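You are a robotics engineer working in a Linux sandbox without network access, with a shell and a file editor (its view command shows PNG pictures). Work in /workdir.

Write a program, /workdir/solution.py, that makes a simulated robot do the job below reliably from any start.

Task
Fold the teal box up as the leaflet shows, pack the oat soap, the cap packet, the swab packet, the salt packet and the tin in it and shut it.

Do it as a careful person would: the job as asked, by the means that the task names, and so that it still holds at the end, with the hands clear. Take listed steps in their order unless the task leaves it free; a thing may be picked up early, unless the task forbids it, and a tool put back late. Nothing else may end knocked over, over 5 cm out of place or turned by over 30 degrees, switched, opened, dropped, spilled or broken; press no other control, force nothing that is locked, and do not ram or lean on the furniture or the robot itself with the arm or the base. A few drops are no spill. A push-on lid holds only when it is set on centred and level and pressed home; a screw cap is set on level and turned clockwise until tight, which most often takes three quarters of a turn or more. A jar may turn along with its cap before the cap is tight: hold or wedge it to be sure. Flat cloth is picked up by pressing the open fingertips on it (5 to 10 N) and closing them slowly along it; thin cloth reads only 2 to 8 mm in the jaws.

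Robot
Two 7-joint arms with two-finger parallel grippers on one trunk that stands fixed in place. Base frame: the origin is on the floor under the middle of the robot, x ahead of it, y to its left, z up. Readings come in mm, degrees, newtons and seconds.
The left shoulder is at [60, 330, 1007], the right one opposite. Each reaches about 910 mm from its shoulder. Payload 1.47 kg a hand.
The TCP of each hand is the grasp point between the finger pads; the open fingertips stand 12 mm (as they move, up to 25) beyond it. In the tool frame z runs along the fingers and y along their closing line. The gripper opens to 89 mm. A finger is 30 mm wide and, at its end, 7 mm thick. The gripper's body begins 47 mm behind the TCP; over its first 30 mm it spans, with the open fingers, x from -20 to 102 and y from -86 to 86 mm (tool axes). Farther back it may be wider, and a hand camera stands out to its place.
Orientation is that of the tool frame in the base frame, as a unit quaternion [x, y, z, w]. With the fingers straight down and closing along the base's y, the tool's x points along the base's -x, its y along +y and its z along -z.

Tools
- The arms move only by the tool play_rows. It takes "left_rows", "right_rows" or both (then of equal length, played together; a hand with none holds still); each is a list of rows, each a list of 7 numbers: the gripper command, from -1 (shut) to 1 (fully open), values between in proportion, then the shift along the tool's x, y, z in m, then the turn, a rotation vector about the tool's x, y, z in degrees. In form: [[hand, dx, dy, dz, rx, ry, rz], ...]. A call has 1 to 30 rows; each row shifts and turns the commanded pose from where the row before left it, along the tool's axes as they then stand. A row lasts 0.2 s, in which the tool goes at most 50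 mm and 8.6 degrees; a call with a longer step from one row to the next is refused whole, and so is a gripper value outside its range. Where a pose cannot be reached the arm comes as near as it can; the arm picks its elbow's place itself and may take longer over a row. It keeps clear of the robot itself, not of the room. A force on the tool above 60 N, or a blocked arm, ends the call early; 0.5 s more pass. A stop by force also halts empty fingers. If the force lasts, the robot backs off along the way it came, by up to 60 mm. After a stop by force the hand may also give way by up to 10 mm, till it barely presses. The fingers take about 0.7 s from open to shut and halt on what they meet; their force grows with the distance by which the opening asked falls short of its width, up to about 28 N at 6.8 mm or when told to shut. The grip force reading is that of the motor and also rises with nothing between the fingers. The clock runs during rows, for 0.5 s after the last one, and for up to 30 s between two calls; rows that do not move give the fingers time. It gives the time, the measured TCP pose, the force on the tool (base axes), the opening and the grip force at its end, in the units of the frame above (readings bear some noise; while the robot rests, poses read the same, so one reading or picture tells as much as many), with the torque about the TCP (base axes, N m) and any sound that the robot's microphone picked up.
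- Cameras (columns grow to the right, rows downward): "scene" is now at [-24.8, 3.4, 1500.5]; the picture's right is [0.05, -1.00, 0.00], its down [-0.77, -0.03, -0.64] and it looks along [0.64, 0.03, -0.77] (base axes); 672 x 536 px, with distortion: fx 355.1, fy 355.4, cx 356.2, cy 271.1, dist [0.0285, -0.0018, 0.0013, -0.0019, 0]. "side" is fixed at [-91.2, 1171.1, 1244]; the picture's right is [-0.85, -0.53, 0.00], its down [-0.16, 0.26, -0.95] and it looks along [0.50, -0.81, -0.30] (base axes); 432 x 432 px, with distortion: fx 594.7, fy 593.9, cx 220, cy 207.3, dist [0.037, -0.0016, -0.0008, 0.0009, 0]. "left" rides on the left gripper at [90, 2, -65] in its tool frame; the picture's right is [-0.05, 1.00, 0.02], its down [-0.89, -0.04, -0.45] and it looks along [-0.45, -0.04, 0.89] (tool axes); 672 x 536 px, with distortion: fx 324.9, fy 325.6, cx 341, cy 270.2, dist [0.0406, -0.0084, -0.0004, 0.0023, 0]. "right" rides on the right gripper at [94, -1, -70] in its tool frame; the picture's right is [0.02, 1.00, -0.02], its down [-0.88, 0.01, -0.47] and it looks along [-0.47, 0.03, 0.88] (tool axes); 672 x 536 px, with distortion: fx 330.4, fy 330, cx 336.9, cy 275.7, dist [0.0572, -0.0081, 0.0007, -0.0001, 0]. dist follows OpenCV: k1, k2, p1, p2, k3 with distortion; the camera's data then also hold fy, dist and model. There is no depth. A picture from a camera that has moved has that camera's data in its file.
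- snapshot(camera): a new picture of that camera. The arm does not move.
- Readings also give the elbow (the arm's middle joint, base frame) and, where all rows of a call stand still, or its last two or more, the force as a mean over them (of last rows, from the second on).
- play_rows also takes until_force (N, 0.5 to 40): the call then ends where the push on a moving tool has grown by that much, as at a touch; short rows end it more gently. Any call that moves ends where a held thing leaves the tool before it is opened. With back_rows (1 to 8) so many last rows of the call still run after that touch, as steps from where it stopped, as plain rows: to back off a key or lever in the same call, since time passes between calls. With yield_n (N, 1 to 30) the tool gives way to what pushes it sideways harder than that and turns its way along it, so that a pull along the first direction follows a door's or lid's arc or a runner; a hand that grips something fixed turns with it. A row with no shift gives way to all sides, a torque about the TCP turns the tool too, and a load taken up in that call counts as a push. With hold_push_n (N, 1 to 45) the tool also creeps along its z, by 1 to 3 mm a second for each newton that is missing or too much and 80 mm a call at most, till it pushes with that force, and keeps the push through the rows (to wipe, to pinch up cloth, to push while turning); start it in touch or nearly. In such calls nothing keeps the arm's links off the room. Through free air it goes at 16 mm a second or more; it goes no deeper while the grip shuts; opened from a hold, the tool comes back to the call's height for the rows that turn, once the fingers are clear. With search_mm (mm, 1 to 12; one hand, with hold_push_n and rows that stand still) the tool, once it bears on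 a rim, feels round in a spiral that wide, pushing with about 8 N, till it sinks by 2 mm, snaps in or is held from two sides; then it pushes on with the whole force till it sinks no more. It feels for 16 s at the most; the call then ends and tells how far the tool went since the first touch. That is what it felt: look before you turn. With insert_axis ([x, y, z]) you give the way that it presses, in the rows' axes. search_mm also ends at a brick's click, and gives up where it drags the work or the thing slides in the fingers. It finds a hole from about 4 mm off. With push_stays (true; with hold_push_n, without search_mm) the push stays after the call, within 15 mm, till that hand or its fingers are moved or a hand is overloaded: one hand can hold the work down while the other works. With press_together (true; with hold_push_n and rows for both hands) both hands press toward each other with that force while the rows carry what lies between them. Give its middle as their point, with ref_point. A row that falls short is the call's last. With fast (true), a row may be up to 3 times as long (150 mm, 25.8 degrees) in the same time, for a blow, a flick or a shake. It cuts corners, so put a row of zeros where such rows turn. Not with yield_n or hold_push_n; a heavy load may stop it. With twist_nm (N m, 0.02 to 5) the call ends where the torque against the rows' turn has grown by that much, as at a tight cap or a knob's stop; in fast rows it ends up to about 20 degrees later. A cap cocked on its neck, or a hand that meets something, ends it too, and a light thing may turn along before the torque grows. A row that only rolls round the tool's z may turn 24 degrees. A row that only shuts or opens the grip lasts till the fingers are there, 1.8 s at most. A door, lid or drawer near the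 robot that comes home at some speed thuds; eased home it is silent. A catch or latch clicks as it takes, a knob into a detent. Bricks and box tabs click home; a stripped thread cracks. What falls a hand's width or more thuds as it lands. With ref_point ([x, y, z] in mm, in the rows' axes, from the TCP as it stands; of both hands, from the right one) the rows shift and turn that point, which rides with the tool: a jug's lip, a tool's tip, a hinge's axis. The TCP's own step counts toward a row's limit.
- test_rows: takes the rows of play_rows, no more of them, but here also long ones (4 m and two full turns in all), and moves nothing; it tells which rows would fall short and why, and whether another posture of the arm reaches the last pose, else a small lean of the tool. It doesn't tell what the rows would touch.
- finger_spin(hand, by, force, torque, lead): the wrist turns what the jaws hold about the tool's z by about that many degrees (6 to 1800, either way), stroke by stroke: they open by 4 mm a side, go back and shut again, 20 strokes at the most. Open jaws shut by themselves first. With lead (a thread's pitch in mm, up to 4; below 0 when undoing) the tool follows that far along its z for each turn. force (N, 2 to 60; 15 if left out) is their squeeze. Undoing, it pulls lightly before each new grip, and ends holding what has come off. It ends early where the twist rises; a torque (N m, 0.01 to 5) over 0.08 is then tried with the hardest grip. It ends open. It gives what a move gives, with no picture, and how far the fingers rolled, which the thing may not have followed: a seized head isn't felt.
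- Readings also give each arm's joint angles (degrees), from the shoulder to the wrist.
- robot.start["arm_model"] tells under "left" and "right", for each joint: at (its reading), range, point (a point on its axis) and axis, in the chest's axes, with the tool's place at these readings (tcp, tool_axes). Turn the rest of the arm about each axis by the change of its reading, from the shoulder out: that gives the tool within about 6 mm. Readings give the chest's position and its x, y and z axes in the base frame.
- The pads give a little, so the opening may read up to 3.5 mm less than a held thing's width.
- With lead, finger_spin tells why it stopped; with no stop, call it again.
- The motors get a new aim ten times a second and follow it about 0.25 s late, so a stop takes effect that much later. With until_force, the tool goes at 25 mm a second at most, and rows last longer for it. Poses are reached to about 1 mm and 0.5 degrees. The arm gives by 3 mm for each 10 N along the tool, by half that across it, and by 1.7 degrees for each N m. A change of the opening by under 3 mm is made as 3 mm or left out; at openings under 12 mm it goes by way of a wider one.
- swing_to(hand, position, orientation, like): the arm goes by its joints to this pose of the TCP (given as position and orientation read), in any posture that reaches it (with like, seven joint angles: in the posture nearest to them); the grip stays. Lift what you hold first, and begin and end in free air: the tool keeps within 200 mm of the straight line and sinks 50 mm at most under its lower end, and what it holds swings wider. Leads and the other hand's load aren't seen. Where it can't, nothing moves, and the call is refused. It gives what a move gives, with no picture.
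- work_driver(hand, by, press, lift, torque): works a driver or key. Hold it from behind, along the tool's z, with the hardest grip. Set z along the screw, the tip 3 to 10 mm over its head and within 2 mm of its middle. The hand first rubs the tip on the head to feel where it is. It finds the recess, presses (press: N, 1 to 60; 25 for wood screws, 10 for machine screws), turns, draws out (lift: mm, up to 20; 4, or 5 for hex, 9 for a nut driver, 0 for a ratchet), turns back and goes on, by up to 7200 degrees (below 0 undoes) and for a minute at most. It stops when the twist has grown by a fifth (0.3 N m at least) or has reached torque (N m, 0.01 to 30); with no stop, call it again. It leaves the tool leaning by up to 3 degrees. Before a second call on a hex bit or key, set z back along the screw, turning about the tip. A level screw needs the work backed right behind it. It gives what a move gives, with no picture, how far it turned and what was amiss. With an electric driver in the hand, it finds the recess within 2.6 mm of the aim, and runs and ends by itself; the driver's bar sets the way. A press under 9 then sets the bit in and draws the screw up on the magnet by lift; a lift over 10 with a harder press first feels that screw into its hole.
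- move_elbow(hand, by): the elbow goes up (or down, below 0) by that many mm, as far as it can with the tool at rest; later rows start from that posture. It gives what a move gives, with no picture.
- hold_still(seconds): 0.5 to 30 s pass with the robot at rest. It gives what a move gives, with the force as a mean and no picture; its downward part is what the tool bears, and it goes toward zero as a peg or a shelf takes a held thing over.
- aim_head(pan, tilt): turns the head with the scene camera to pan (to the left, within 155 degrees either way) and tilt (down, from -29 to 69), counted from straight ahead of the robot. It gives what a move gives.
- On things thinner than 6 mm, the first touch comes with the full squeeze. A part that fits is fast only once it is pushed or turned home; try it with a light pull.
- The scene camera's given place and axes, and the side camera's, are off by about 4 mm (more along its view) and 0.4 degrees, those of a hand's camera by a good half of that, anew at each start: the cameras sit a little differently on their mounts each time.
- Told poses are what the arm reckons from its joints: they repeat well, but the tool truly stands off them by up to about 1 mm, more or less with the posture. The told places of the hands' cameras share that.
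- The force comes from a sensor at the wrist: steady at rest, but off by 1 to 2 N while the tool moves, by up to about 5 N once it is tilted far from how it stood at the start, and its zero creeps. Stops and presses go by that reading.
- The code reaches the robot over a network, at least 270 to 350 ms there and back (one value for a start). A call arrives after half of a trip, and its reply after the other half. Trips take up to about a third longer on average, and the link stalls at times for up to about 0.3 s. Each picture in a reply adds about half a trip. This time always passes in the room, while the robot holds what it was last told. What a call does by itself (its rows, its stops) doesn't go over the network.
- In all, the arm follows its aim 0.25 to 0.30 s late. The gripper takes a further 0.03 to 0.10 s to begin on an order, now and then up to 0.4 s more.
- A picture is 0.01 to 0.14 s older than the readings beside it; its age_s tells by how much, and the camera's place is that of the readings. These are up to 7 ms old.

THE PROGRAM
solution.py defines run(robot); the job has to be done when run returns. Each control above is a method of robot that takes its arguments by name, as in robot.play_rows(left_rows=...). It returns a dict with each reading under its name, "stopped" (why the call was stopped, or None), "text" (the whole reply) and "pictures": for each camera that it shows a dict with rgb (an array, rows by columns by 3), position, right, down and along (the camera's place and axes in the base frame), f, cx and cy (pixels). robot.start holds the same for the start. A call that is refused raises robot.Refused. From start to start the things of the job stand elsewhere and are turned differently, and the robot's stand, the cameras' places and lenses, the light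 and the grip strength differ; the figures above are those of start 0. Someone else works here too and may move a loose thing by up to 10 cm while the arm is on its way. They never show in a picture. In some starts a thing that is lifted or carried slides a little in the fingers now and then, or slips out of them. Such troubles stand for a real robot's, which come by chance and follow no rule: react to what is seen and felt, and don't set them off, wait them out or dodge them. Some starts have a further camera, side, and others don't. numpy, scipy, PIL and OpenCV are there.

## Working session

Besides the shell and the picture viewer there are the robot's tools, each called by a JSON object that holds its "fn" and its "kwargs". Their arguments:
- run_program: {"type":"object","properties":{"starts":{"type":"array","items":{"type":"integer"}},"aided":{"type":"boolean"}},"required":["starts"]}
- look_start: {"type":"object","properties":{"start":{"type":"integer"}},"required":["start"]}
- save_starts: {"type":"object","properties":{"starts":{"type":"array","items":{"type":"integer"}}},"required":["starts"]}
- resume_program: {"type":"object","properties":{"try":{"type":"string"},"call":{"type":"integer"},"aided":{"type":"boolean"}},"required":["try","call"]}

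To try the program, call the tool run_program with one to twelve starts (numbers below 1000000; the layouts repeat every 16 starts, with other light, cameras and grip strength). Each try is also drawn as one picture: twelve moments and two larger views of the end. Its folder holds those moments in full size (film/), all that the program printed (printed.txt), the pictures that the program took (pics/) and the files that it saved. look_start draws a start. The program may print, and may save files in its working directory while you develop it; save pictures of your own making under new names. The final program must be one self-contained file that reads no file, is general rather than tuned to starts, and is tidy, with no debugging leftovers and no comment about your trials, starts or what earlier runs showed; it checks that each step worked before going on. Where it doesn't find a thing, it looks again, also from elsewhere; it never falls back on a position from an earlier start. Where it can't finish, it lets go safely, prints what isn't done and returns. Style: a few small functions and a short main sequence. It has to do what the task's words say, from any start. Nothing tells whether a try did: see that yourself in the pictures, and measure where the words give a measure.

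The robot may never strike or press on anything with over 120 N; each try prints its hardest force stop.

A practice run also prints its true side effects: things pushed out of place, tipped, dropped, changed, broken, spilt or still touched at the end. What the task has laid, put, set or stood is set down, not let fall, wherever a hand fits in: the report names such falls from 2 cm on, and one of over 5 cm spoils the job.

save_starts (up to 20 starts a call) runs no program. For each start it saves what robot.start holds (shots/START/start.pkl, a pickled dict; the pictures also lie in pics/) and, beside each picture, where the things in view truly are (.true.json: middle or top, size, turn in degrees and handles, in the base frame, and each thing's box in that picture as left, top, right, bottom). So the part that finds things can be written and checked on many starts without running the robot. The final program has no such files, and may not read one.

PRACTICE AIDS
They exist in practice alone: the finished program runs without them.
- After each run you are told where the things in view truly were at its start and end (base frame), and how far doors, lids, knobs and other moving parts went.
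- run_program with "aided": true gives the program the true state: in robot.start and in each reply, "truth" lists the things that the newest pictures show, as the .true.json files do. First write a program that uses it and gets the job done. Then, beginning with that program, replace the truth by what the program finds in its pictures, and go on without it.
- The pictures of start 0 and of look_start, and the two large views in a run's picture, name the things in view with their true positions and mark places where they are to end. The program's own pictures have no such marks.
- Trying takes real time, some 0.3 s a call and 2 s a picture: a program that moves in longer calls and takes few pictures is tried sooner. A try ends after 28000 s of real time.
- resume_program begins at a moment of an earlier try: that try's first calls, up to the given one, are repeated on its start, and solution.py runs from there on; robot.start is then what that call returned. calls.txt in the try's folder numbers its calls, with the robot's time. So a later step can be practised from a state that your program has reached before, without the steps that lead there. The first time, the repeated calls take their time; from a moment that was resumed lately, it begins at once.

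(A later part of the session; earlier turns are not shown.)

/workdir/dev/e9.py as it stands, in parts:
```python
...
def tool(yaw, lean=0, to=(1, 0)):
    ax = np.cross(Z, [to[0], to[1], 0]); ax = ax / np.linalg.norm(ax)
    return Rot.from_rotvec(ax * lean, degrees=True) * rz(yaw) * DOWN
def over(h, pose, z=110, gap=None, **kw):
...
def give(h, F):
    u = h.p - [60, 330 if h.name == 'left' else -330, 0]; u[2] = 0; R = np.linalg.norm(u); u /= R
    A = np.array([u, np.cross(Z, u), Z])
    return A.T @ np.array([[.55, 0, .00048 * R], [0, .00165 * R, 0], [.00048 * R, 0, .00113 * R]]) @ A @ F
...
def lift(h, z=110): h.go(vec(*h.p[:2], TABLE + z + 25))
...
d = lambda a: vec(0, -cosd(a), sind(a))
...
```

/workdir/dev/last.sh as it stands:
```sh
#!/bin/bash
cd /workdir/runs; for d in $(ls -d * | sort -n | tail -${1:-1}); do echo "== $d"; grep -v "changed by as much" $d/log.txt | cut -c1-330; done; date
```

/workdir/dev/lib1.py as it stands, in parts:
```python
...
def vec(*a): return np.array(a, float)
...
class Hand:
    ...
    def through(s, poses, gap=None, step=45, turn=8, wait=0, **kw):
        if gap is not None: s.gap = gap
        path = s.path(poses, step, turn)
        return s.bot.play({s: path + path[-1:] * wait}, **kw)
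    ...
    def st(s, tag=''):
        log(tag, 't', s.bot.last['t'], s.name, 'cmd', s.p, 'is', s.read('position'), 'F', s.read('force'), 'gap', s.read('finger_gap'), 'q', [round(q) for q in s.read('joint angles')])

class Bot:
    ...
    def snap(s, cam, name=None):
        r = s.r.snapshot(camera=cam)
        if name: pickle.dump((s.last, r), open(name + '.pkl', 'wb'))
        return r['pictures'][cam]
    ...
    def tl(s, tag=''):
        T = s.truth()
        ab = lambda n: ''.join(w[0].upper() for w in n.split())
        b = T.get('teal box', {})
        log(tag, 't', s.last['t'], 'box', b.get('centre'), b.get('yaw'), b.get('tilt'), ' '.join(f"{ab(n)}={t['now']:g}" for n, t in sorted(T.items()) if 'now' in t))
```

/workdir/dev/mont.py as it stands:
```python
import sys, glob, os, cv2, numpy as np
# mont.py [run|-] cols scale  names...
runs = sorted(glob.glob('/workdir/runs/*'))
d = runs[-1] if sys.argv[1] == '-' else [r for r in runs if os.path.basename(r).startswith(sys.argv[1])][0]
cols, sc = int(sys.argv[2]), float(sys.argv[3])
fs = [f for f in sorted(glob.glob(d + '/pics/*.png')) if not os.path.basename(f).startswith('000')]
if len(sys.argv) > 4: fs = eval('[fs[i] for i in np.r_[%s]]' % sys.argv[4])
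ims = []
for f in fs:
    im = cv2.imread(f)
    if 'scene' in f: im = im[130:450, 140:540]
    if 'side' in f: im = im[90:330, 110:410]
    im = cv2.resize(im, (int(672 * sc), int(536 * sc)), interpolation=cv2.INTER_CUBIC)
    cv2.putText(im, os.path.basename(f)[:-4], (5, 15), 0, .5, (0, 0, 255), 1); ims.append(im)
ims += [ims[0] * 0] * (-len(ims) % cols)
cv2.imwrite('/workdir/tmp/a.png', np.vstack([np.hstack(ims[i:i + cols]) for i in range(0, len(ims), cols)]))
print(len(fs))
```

```bash
cd /workdir && dev/last.sh | sed 's/ gap .*//'; python3 dev/mont.py - 2 1
```

```text
== 033_start12
  engage [-1.5 -2.5 -1.5] [-0.4 -5.8  2.8]
  engage [-1.4 -2.3 -1.5] [ -1.5 -11.6   6.5]
70 t 210.7 right cmd [ 476.2 -201.2  804.1] is [476.8, -206.9, 806.3] F [-1.4, -8.8, 5.5]
 t 210.7 box [482.0, -8.0, 747.0] -1.0 0 BW=0 FW=-0 IW=27.4 LBE=88.8 LFE=88.1 LS=90.1 RBE=89.6 RS=88.4 WT=13.6
let go t 213.2 box [482.0, -8.0, 747.0] -1.0 0 BW=0 FW=0.1 IW=10 LBE=88.8 LFE=88.1 LS=90.1 RBE=89.6 RS=88.4 WT=-0.2
(5, 27, 0, -8) t 216.5 right cmd [ 478.4 -210.9  795.4] is [478.1, -213.1, 795.4] F [-0.9, -3.3, 0.9]
 t 216.5 box [482.0, -8.0, 747.0] -1.0 0 BW=0 FW=2.8 IW=21.5 LBE=88.8 LFE=88.1 LS=90.1 RBE=89.6 RS=88.4 WT=8
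(13, 40, 0, -8) t 218.4 right cmd [ 478.7 -197.1  817.3] is [478.0, -198.3, 817.7] F [-1.3, -2.6, 0.7]
 t 218.4 box [482.0, -8.0, 747.0] -1.0 0 BW=0 FW=9.5 IW=30.6 LBE=88.8 LFE=88.1 LS=90.1 RBE=89.6 RS=88.4 WT=14.3
(25, 60, 0, -8) t 220.3 right cmd [ 479.2 -166.   839.8] is [478.6, -166.0, 840.8] F [0.6, -1.4, 0.6]
 t 220.3 box [482.0, -8.0, 747.0] -1.0 0 BW=0 FW=22.7 IW=50.4 LBE=88.8 LFE=88.1 LS=90.1 RBE=89.6 RS=88.4 WT=14.9
(45, 58, 5, -10) t 222.2 right cmd [ 479.7 -139.6  851.2] is [478.7, -139.6, 852.2] F [0.8, -1.5, 0.7]
 t 222.2 box [482.0, -8.0, 747.0] -1.0 0 BW=0 FW=41 IW=55.2 LBE=88.8 LFE=88.1 LS=90.1 RBE=89.6 RS=88.4 WT=14.6
(62, 52, 32, -10) t 224.1 right cmd [ 480.  -120.9  849.1] is [479.1, -121.5, 850.1] F [0.7, -0.7, 0.7]
 t 224.1 box [482.0, -8.0, 747.0] -1.0 0 BW=0 FW=61.3 IW=51 LBE=88.8 LFE=88.3 LS=89.8 RBE=89.5 RFE=88.6 WT=12.5
(66, 35, 32, 2) t 226.0 right cmd [ 479.8 -132.8  863.5] is [479.0, -132.7, 864.6] F [0.4, -0.6, 0.4]
 t 226.0 box [482.0, -8.0, 747.0] -1.0 0 BW=0 FW=55.3 IW=40.4 LBE=88.8 LFE=88.1 LS=89.8 RBE=89.5 RS=88.4 WT=8.2
(58, 38, 32, 14) t 227.8 right cmd [ 479.8 -134.1  866.8] is [479.3, -134.4, 867.6] F [0.4, -0.5, 0.2]
 t 227.8 box [482.0, -8.0, 747.0] -1.0 0 BW=0 FW=49.7 IW=39.6 LBE=88.8 LFE=88.1 LS=89.8 RBE=89.5 RS=88.4 WT=7.6
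(73, 65, 15, 14) t 229.7 right cmd [480.7 -79.6 859.6] is [479.5, -79.9, 860.6] F [0.0, -0.5, 1.2]
 t 229.7 box [482.0, -8.0, 747.0] -1.0 0 BW=0 FW=62.3 IW=61.3 LBE=88.8 LFE=88.3 LS=89.7 RBE=89.5 RS=88.4 WT=14.2
(88, 90, 0, 14) t 231.6 right cmd [481.3 -44.3 829.3] is [480.1, -44.5, 830.2] F [-0.6, -0.1, 1.0]
 t 231.6 box [482.0, -8.0, 747.0] -1.0 0 BW=0 FW=74.9 IW=89.5 LBE=88.8 LFE=88.9 LS=89.7 RBE=89.5 RFE=88.6 WT=13.8
(89, 120, 0, 14) t 233.5 right cmd [481.4 -42.6 807.9] is [480.4, -41.2, 811.9] F [-1.4, 1.7, 7.3]
 t 233.5 box [482.0, -8.0, 747.0] -1.0 0 BW=0 FW=80.4 IW=109 LBE=88.8 LFE=89.2 LS=89.7 RBE=89.5 RFE=89.2 WT=11
(90, 150, 0, 14) t 235.4 right cmd [481.2 -53.4 789.4] is [479.8, -54.0, 789.4] F [0.1, 1.3, 0.8]
 t 235.4 box [482.0, -8.0, 747.0] -1.0 0 BW=0 FW=89.8 IW=137.6 LBE=88.8 LFE=89.6 LS=91 RBE=89.5 RFE=89.6 WT=11.5
(90, 175, 0, 14) t 237.2 right cmd [480.9 -70.3 780.2] is [479.7, -68.2, 782.3] F [0.2, 3.1, 1.9]
 t 237.2 box [482.0, -8.0, 747.0] -1.0 0 BW=0 FW=90.6 IW=134.1 LBE=88.8 LFE=90.2 LS=91 RBE=89.5 RFE=90.2 WT=36
(90, 186, 0, 14) t 239.1 right cmd [480.7 -79.1 779.4] is [479.6, -74.7, 780.7] F [0.9, 7.8, -0.1]
 t 239.1 box [482.0, -8.0, 747.0] -1.0 0 BW=0 FW=90.6 IW=128.3 LBE=88.8 LFE=90 LS=91.2 RBE=89.5 RFE=90 WT=50.9
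 t 241.7 box [482.0, -8.0, 747.0] -1.0 0 BW=0 FW=89 IW=117.8 LBE=88.8 LFE=89.6 LS=91.1 RBE=89.5 RFE=89.6 WT=37.7
 t 241.7 right cmd [481.1 -59.1 789.4] is [480.5, -59.2, 790.6] F [-0.3, 0.7, 0.7]
 t 244.3 box [482.0, -8.0, 747.0] -1.0 0 BW=0 FW=50.6 IW=75.6 LBE=88.8 LFE=88.2 LS=90.1 RBE=89.5 RFE=88.7 RS=88.4
 t 244.3 right cmd [481.5 -34.1 804.4] is [480.4, -35.3, 805.4] F [0.2, 0.1, 0.1]
 t 245.7 box [482.0, -8.0, 747.0] -1.0 0 BW=0 IW=75.5 LBE=88.8 LFE=88.1 LS=90.1 RBE=89.5 RFE=88.7 RS=88.4 WT=24.6
=== done front1 245.7
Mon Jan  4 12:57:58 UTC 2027
2
```

```bash
cd /workdir && cp dev/x2.py dev/roll_iwfirst.py && cat > dev/x2.py <<'E'
def front3(b, X):
    L, R = b.L, b.R
    def pose(fw, lean, r, F):
        p, Rr = X.pose(vec(0, -88.3, 0) + r * d(fw), tool(90, lean, (0, -1)), (2, 0, 24.3))
        return p - give(R, X.B.apply(F * d(fw))), Rr
    way = [(51, 39, 68, 0), (51, 39, 58, 6), (70, 20, 58, 8), (88, 2, 57, 12), (88, 2, 56, 20), (89, 0, 55, 28), (89, -8, 55, 28), (89, -16, 55, 28), (89, -24, 55, 28), (89, -10, 58, 5), (89, -10, 70, 0)]
    over(R, pose(*way[0]))
    for a, c in zip(way, way[1:]):
        R.through([pose(*f) for f in np.linspace(a, c, 6)[1:]]); R.st(str(c)); b.tl()
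    lift(R); b.tl(); b.snap('right')
STAGES = (front3,)
E
cat dev/lib1.py dev/e9.py dev/x2.py > solution.py; tail -2 runs/033*/calls.txt
```

```text
94 245.7 s play_rows
95 246.0 s snapshot
```

{"fn": "resume_program", "kwargs": {"try": "033_start12", "call": 94, "aided": true}}

```text
start 12: the program ran to its end; ended at 269 s after 13 calls; force stops 0; side effects: guest box is still touched; picture: runs/034_start12/film.png
truly, at the start (base frame, mm): teal box middle [436.0, -2.0, 747.0], turned 2.0 degrees; oat soap middle [665.0, -271.0, 756.0], turned 60.0 degrees; teal box inside top [436.0, -1.0, 748.0], turned 2.0 degrees; cap packet middle [547.0, 392.0, 755.0], turned 48.0 degrees; swab packet middle [532.0, -316.0, 755.0], turned 29.0 degrees; salt packet middle [751.0, -38.0, 755.0], turned 144.0 degrees; tin middle [474.0, 375.0, 755.0], turned 161.0 degrees; teal box inner wall middle [440.0, -175.0, 747.0], turned to -0.0 degrees (shut 90.0, open 0.0); teal box right front ear middle [549.0, -113.0, 747.0], turned to -0.0 degrees (shut 90.0, open 0.0); teal box wall top middle [440.0, -146.0, 747.0], turned to -0.0 degrees (shut 90.0, open 0.0); teal box front wall middle [439.0, -116.0, 747.0], turned to -0.0 degrees (shut 90.0, open 0.0); teal box lid middle [430.0, 222.0, 747.0], turned to 0.0 degrees (shut 90.0, open 0.0); teal box back wall middle [433.0, 112.0, 747.0], turned to -0.0 degrees (shut 90.0, open 0.0); teal box left lid wing middle [328.0, 224.0, 747.0], turned to 0.0 degrees (shut 90.0, open 0.0); teal box right lid wing middle [531.0, 229.0, 747.0], turned to 0.0 degrees (shut 90.0, open 0.0); teal box right side middle [546.0, 1.0, 747.0], turned to -0.0 degrees (shut 90.0, open 0.0)
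truly, at the end (base frame, mm): teal box middle [482.0, -8.0, 747.0], turned -1.0 degrees; oat soap middle [665.0, -271.0, 756.0], turned 60.0 degrees; teal box inside top [482.0, -7.0, 748.0], turned -1.0 degrees; cap packet middle [547.0, 392.0, 755.0], turned 48.0 degrees; salt packet middle [751.0, -38.0, 755.0], turned 144.0 degrees; tin middle [474.0, 375.0, 755.0], turned 161.0 degrees; teal box left back ear middle [428.0, 78.0, 774.0], turned to 88.8 degrees (shut 90.0, open 0.0); teal box right back ear middle [538.0, 76.0, 774.0], turned to 89.5 degrees (shut 90.0, open 0.0); teal box back wall middle [483.0, 106.0, 747.0], turned to 0.0 degrees (shut 90.0, open 0.0); teal box inner wall middle [481.0, -104.0, 803.0], turned to 60.7 degrees (shut 90.0, open 0.0); teal box wall top middle [480.0, -129.0, 791.0], turned to 48.0 degrees (shut 90.0, open 0.0); teal box left side middle [398.0, -7.0, 774.0], turned to 89.8 degrees (shut 90.0, open 0.0); teal box right side middle [566.0, -9.0, 774.0], turned to 88.4 degrees (shut 90.0, open 0.0); teal box front wall middle [481.0, -112.0, 768.0], turned to 50.7 degrees (shut 90.0, open 0.0); teal box right front ear middle [536.0, -95.0, 774.0], turned to 87.9 degrees (shut 90.0, open 0.0); teal box left front ear middle [427.0, -93.0, 774.0], turned to 88.1 degrees (shut 90.0, open 0.0)
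truly, parts that move: teal box inner wall turns from 90 (shut) to 0 (open) degrees: -0 at the start, -0 to 137.6 on the way, 60.7 at the end; teal box right front ear turns from 90 (shut) to 0 (open) degrees: -0 at the start, -0 to 90.2 on the way, 87.9 at the end; teal box wall top turns from 90 (shut) to 0 (open) degrees: -0 at the start, -0.2 to 85.7 on the way, 48 at the end; teal box front wall turns from 90 (shut) to 0 (open) degrees: -0 at the start, -0 to 90.6 on the way, 50.7 at the end; teal box lid turns from 90 (shut) to 0 (open) degrees: 0 at the start, 0 to 0 on the way, 0 at the end; teal box back wall turns from 90 (shut) to 0 (open) degrees: -0 at the start, -0 to -0 on the way, 0 at the end; teal box left lid wing turns from 90 (shut) to 0 (open) degrees: 0 at the start, 0 to 0 on the way, 0 at the end; teal box right lid wing turns from 90 (shut) to 0 (open) degrees: 0 at the start, 0 to 0 on the way, 0 at the end
```

```bash
cd /workdir && dev/last.sh | sed 's/ gap .*//'; python3 dev/mont.py - 2 1
```

```text
== 034_start12
(51, 39, 58, 6) t 250.1 right cmd [ 478.4 -143.2  810.2] is [478.8, -145.7, 812.0] F [-2.8, -4.8, 6.4]
 t 250.1 box [482.0, -8.0, 747.0] -1.0 0 BW=0 FW=49.7 IW=75.6 LBE=88.8 LFE=88.1 LS=90.1 RBE=89.5 RFE=88.7 WT=32
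(70, 20, 58, 8) t 251.9 right cmd [ 478.3 -120.3  821.4] is [479.2, -121.0, 825.3] F [-3.2, -3.2, 9.5]
 t 251.9 box [482.0, -8.0, 747.0] -1.0 0 BW=0 FW=69.1 IW=75.8 LBE=88.8 LFE=88.7 LS=89.8 RBE=89.5 RFE=88.7 WT=35
(88, 2, 57, 12) t 253.8 right cmd [478. -97. 822.] is [479.5, -95.6, 829.0] F [-2.9, -0.5, 12.6]
 t 253.8 box [482.0, -8.0, 747.0] -1.0 0 BW=0 FW=86.5 IW=75.7 LBE=88.8 LFE=89.5 LS=89.8 RBE=89.5 RFE=89.4 WT=40.6
(88, 2, 56, 20) t 255.8 right cmd [476.4 -97.8 816.6] is [479.5, -94.9, 827.6] F [-3.4, 0.7, 21.3]
 t 255.8 box [482.0, -8.0, 747.0] -1.0 0 BW=0 FW=85.8 IW=67.4 LBE=88.8 LFE=89.4 LS=89.8 RBE=89.5 RFE=89.3 WT=61
(89, 0, 55, 28) t 257.7 right cmd [474.8 -97.  811.3] is [479.5, -94.4, 826.0] F [-4.7, 0.0, 29.5]
 t 257.7 box [482.0, -8.0, 747.0] -1.0 0 BW=0 FW=84.9 IW=35.2 LBE=88.8 LFE=89.4 LS=89.8 RBE=89.5 RFE=89.4 WT=81.3
(89, -8, 55, 28) t 259.6 right cmd [474.9 -93.7 810.8] is [479.6, -90.9, 825.5] F [-4.7, -0.8, 29.7]
 t 259.6 box [482.0, -8.0, 747.0] -1.0 0 BW=0 FW=84.8 IW=28.4 LBE=88.8 LFE=89.4 LS=89.8 RBE=89.5 RFE=89.4 WT=84.7
(89, -16, 55, 28) t 261.4 right cmd [475.  -90.4 809.8] is [479.7, -87.3, 824.6] F [-4.0, 0.2, 29.2]
 t 261.4 box [482.0, -8.0, 747.0] -1.0 0 BW=0 FW=84.9 IW=26.9 LBE=88.8 LFE=89.4 LS=89.8 RBE=89.5 RFE=89.4 WT=85.7
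(89, -24, 55, 28) t 263.3 right cmd [475.  -87.4 808.3] is [479.7, -83.6, 823.3] F [-3.6, 0.5, 31.1]
 t 263.3 box [482.0, -8.0, 747.0] -1.0 0 BW=0 FW=85.6 IW=39.1 LBE=88.8 LFE=89.4 LS=89.8 RBE=89.5 RFE=89.4 WT=81.3
(89, -10, 58, 5) t 265.2 right cmd [479.5 -90.6 825.9] is [479.9, -90.3, 826.8] F [-0.5, -0.4, 3.7]
 t 265.2 box [482.0, -8.0, 747.0] -1.0 0 BW=0 FW=84.6 IW=56 LBE=88.8 LFE=89.4 LS=89.8 RBE=89.5 RFE=89.4 WT=65.4
(89, -10, 70, 0) t 267.1 right cmd [480.5 -90.3 840.6] is [480.6, -90.5, 839.9] F [0.2, 0.1, 0.0]
 t 267.1 box [482.0, -8.0, 747.0] -1.0 0 BW=0 FW=50.7 IW=60.7 LBE=88.8 LFE=88.1 LS=89.8 RBE=89.5 RFE=87.9 WT=48
 t 268.1 box [482.0, -8.0, 747.0] -1.0 0 BW=0 FW=50.7 IW=60.7 LBE=88.8 LS=89.8 RBE=89.5 RFE=87.9 RS=88.4 WT=48
=== done front3 268.1
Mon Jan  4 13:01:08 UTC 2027
1
```

```bash
cd /workdir && ls && cat dev/lib1.py
```

```text
dev
pics
runs
shots
solution.py
start0
tmp
import pickle
import numpy as np
import cv2
from scipy.spatial.transform import Rotation as Rot

np.set_printoptions(suppress=True, precision=1, linewidth=200)
DOWN = Rot.from_quat([0, 1, 0, 0])
def rz(a): return Rot.from_euler('z', a, degrees=True)
def ry(a): return Rot.from_euler('y', a, degrees=True)
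def rx(a): return Rot.from_euler('x', a, degrees=True)
def vec(*a): return np.array(a, float)
def sind(a): return np.sin(np.radians(a))
def cosd(a): return np.cos(np.radians(a))
def tip_z(gap): return float(np.interp(gap, [0, 11, 22, 44, 67, 89], [24.3, 25.1, 24.9, 23.3, 19.2, 12]))
LOG = open('log.txt', 'w')
def log(*a): print(*a, file=LOG, flush=True)

class Hand:
    def __init__(s, bot, name):
        s.bot, s.name = bot, name
        s.sync(); s.gap = s.read('finger_gap')
    def read(s, key): return s.bot.last[f'{s.name}_{key}']
    def measured(s): return np.array(s.read('position'), float), Rot.from_quat(s.read('orientation'))
    def force(s): return np.array(s.read('force'), float)
    def sync(s): s.p, s.R = s.measured()
    def split(s, R):
        z = R.apply([0, 0, 1.])
        ax = np.cross([0, 0, -1.], z); n = np.linalg.norm(ax)
        lean = ax / n * np.degrees(np.arctan2(n, -z[2])) if n > 1e-9 else np.zeros(3)
        x = (Rot.from_rotvec(lean, degrees=True).inv() * R).apply([-1., 0, 0])
        return lean, np.degrees(np.arctan2(x[1], x[0]))
    def yaw_now(s):
        sg = 1 if s.name == 'left' else -1
        p, R = s.measured()
        d = p - R.apply([0, 0, 247]) - s.read('elbow')
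        return sg * s.read('joint angles')[6] + 180 + np.degrees(np.arctan2(d[1], d[0]))
    def path(s, poses, step=45, turn=8):
        near = lambda a, b: b + (a - b + 180) % 360 - 180
        out, p0 = [], s.p
        l0, y0 = s.split(s.R); y0 = near(y0, s.yaw_now())
        for p1, R1 in poses:
            p1 = np.asarray(p1, float)
            l1, y1 = (l0, y0) if R1 is None else s.split(R1)
            y1 = near(y1, y0)
            if abs(y1 - y0) > 40:
                d = p1 - R1.apply([0, 0, 247]) - [60, 330 if s.name == 'left' else -330, 0]
                y1 = near(y1, 180 + np.degrees(np.arctan2(d[1], d[0])))
            n = int(max(1, np.ceil(np.linalg.norm(p1 - p0) / step), np.ceil(np.hypot(np.linalg.norm(l1 - l0), y1 - y0) / turn)))
            while True:
                seg = [(p0 + (p1 - p0) * f, Rot.from_rotvec(l0 + (l1 - l0) * f, degrees=True) * rz(y0 + (y1 - y0) * f) * DOWN) for f in np.arange(n + 1) / n]
                if max((a[1].inv() * b[1]).magnitude() for a, b in zip(seg, seg[1:])) < np.radians(8.5): break
                n += 1
            out += seg[1:]
            p0, l0, y0 = p1, l1, y1
        return out
    def home(s, p, yaw=180):
        sg = 1 if s.name == 'left' else -1
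        az = np.degrees(np.arctan2(p[1] - sg * 330, p[0] - 60))
        s.swing(p, rz(yaw) * DOWN, [float(x) for x in (-sg * az, 0, 0, 115, 0, 65, sg * (yaw - az - 180))])
    def go(s, p, R=None, gap=None, step=45, turn=8, wait=0, **kw):
        return s.through([(p, R)], gap, step, turn, wait, **kw)
    def through(s, poses, gap=None, step=45, turn=8, wait=0, **kw):
        if gap is not None: s.gap = gap
        path = s.path(poses, step, turn)
        return s.bot.play({s: path + path[-1:] * wait}, **kw)
    def by(s, d, **kw): return s.go(s.p + d, **kw)
    def swing(s, p, R, like):
        s.bot.last = s.bot.r.swing_to(hand=s.name, position=[float(x) for x in p], orientation=[float(x) for x in R.as_quat()], like=like)
        s.bot.last = s.bot.r.hold_still(seconds=.5)
        s.sync()
    def st(s, tag=''):
        log(tag, 't', s.bot.last['t'], s.name, 'cmd', s.p, 'is', s.read('position'), 'F', s.read('force'), 'gap', s.read('finger_gap'), 'q', [round(q) for q in s.read('joint angles')])

class Bot:
    def __init__(s, robot):
        s.r = robot; s.last = robot.start
        if 'left_position' not in s.last: s.last = robot.hold_still(seconds=.5)
        s.L, s.R = Hand(s, 'left'), Hand(s, 'right')
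        s.k = 0
    def play(s, paths, **kw):
        n = max(len(p) for p in paths.values())
        for i in range(0, n, 30):
            args = {}
            for h, path in paths.items():
                rows = []
                for k in range(i, min(n, i + 30)):
                    p, R, h.gap = (*path[min(k, len(path) - 1)], h.gap)[:3]
                    rows.append([float(x) for x in (np.clip(h.gap / 44.4 - 1, -1, 1), *(h.R.inv().apply(p - h.p) / 1000), *(h.R.inv() * R).as_rotvec(degrees=True))])
                    h.p, h.R = p, R
                args[h.name + '_rows'] = rows
            s.last = s.r.play_rows(**args, **kw)
            extra = [l for l in s.last['text'].split('\n') if not l.startswith(('t:', 'left_', 'right_', 'chest', 'head pan')) and 'joints allow' not in l]
            if extra: log('   !!', ' '.join(extra)[:300])
            short = any(np.linalg.norm(h.p - h.measured()[0]) > 28 for h in paths)
            if s.last['stopped'] or short:
                for h in paths: h.sync()
                return False
        return True
    def snap(s, cam, name=None):
        r = s.r.snapshot(camera=cam)
        if name: pickle.dump((s.last, r), open(name + '.pkl', 'wb'))
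        return r['pictures'][cam]
    def truth(s):
        return {t['name'].replace('teal box ', ''): t for t in s.last.get('truth', [])}
    def tl(s, tag=''):
        T = s.truth()
        ab = lambda n: ''.join(w[0].upper() for w in n.split())
        b = T.get('teal box', {})
        log(tag, 't', s.last['t'], 'box', b.get('centre'), b.get('yaw'), b.get('tilt'), ' '.join(f"{ab(n)}={t['now']:g}" for n, t in sorted(T.items()) if 'now' in t))
```

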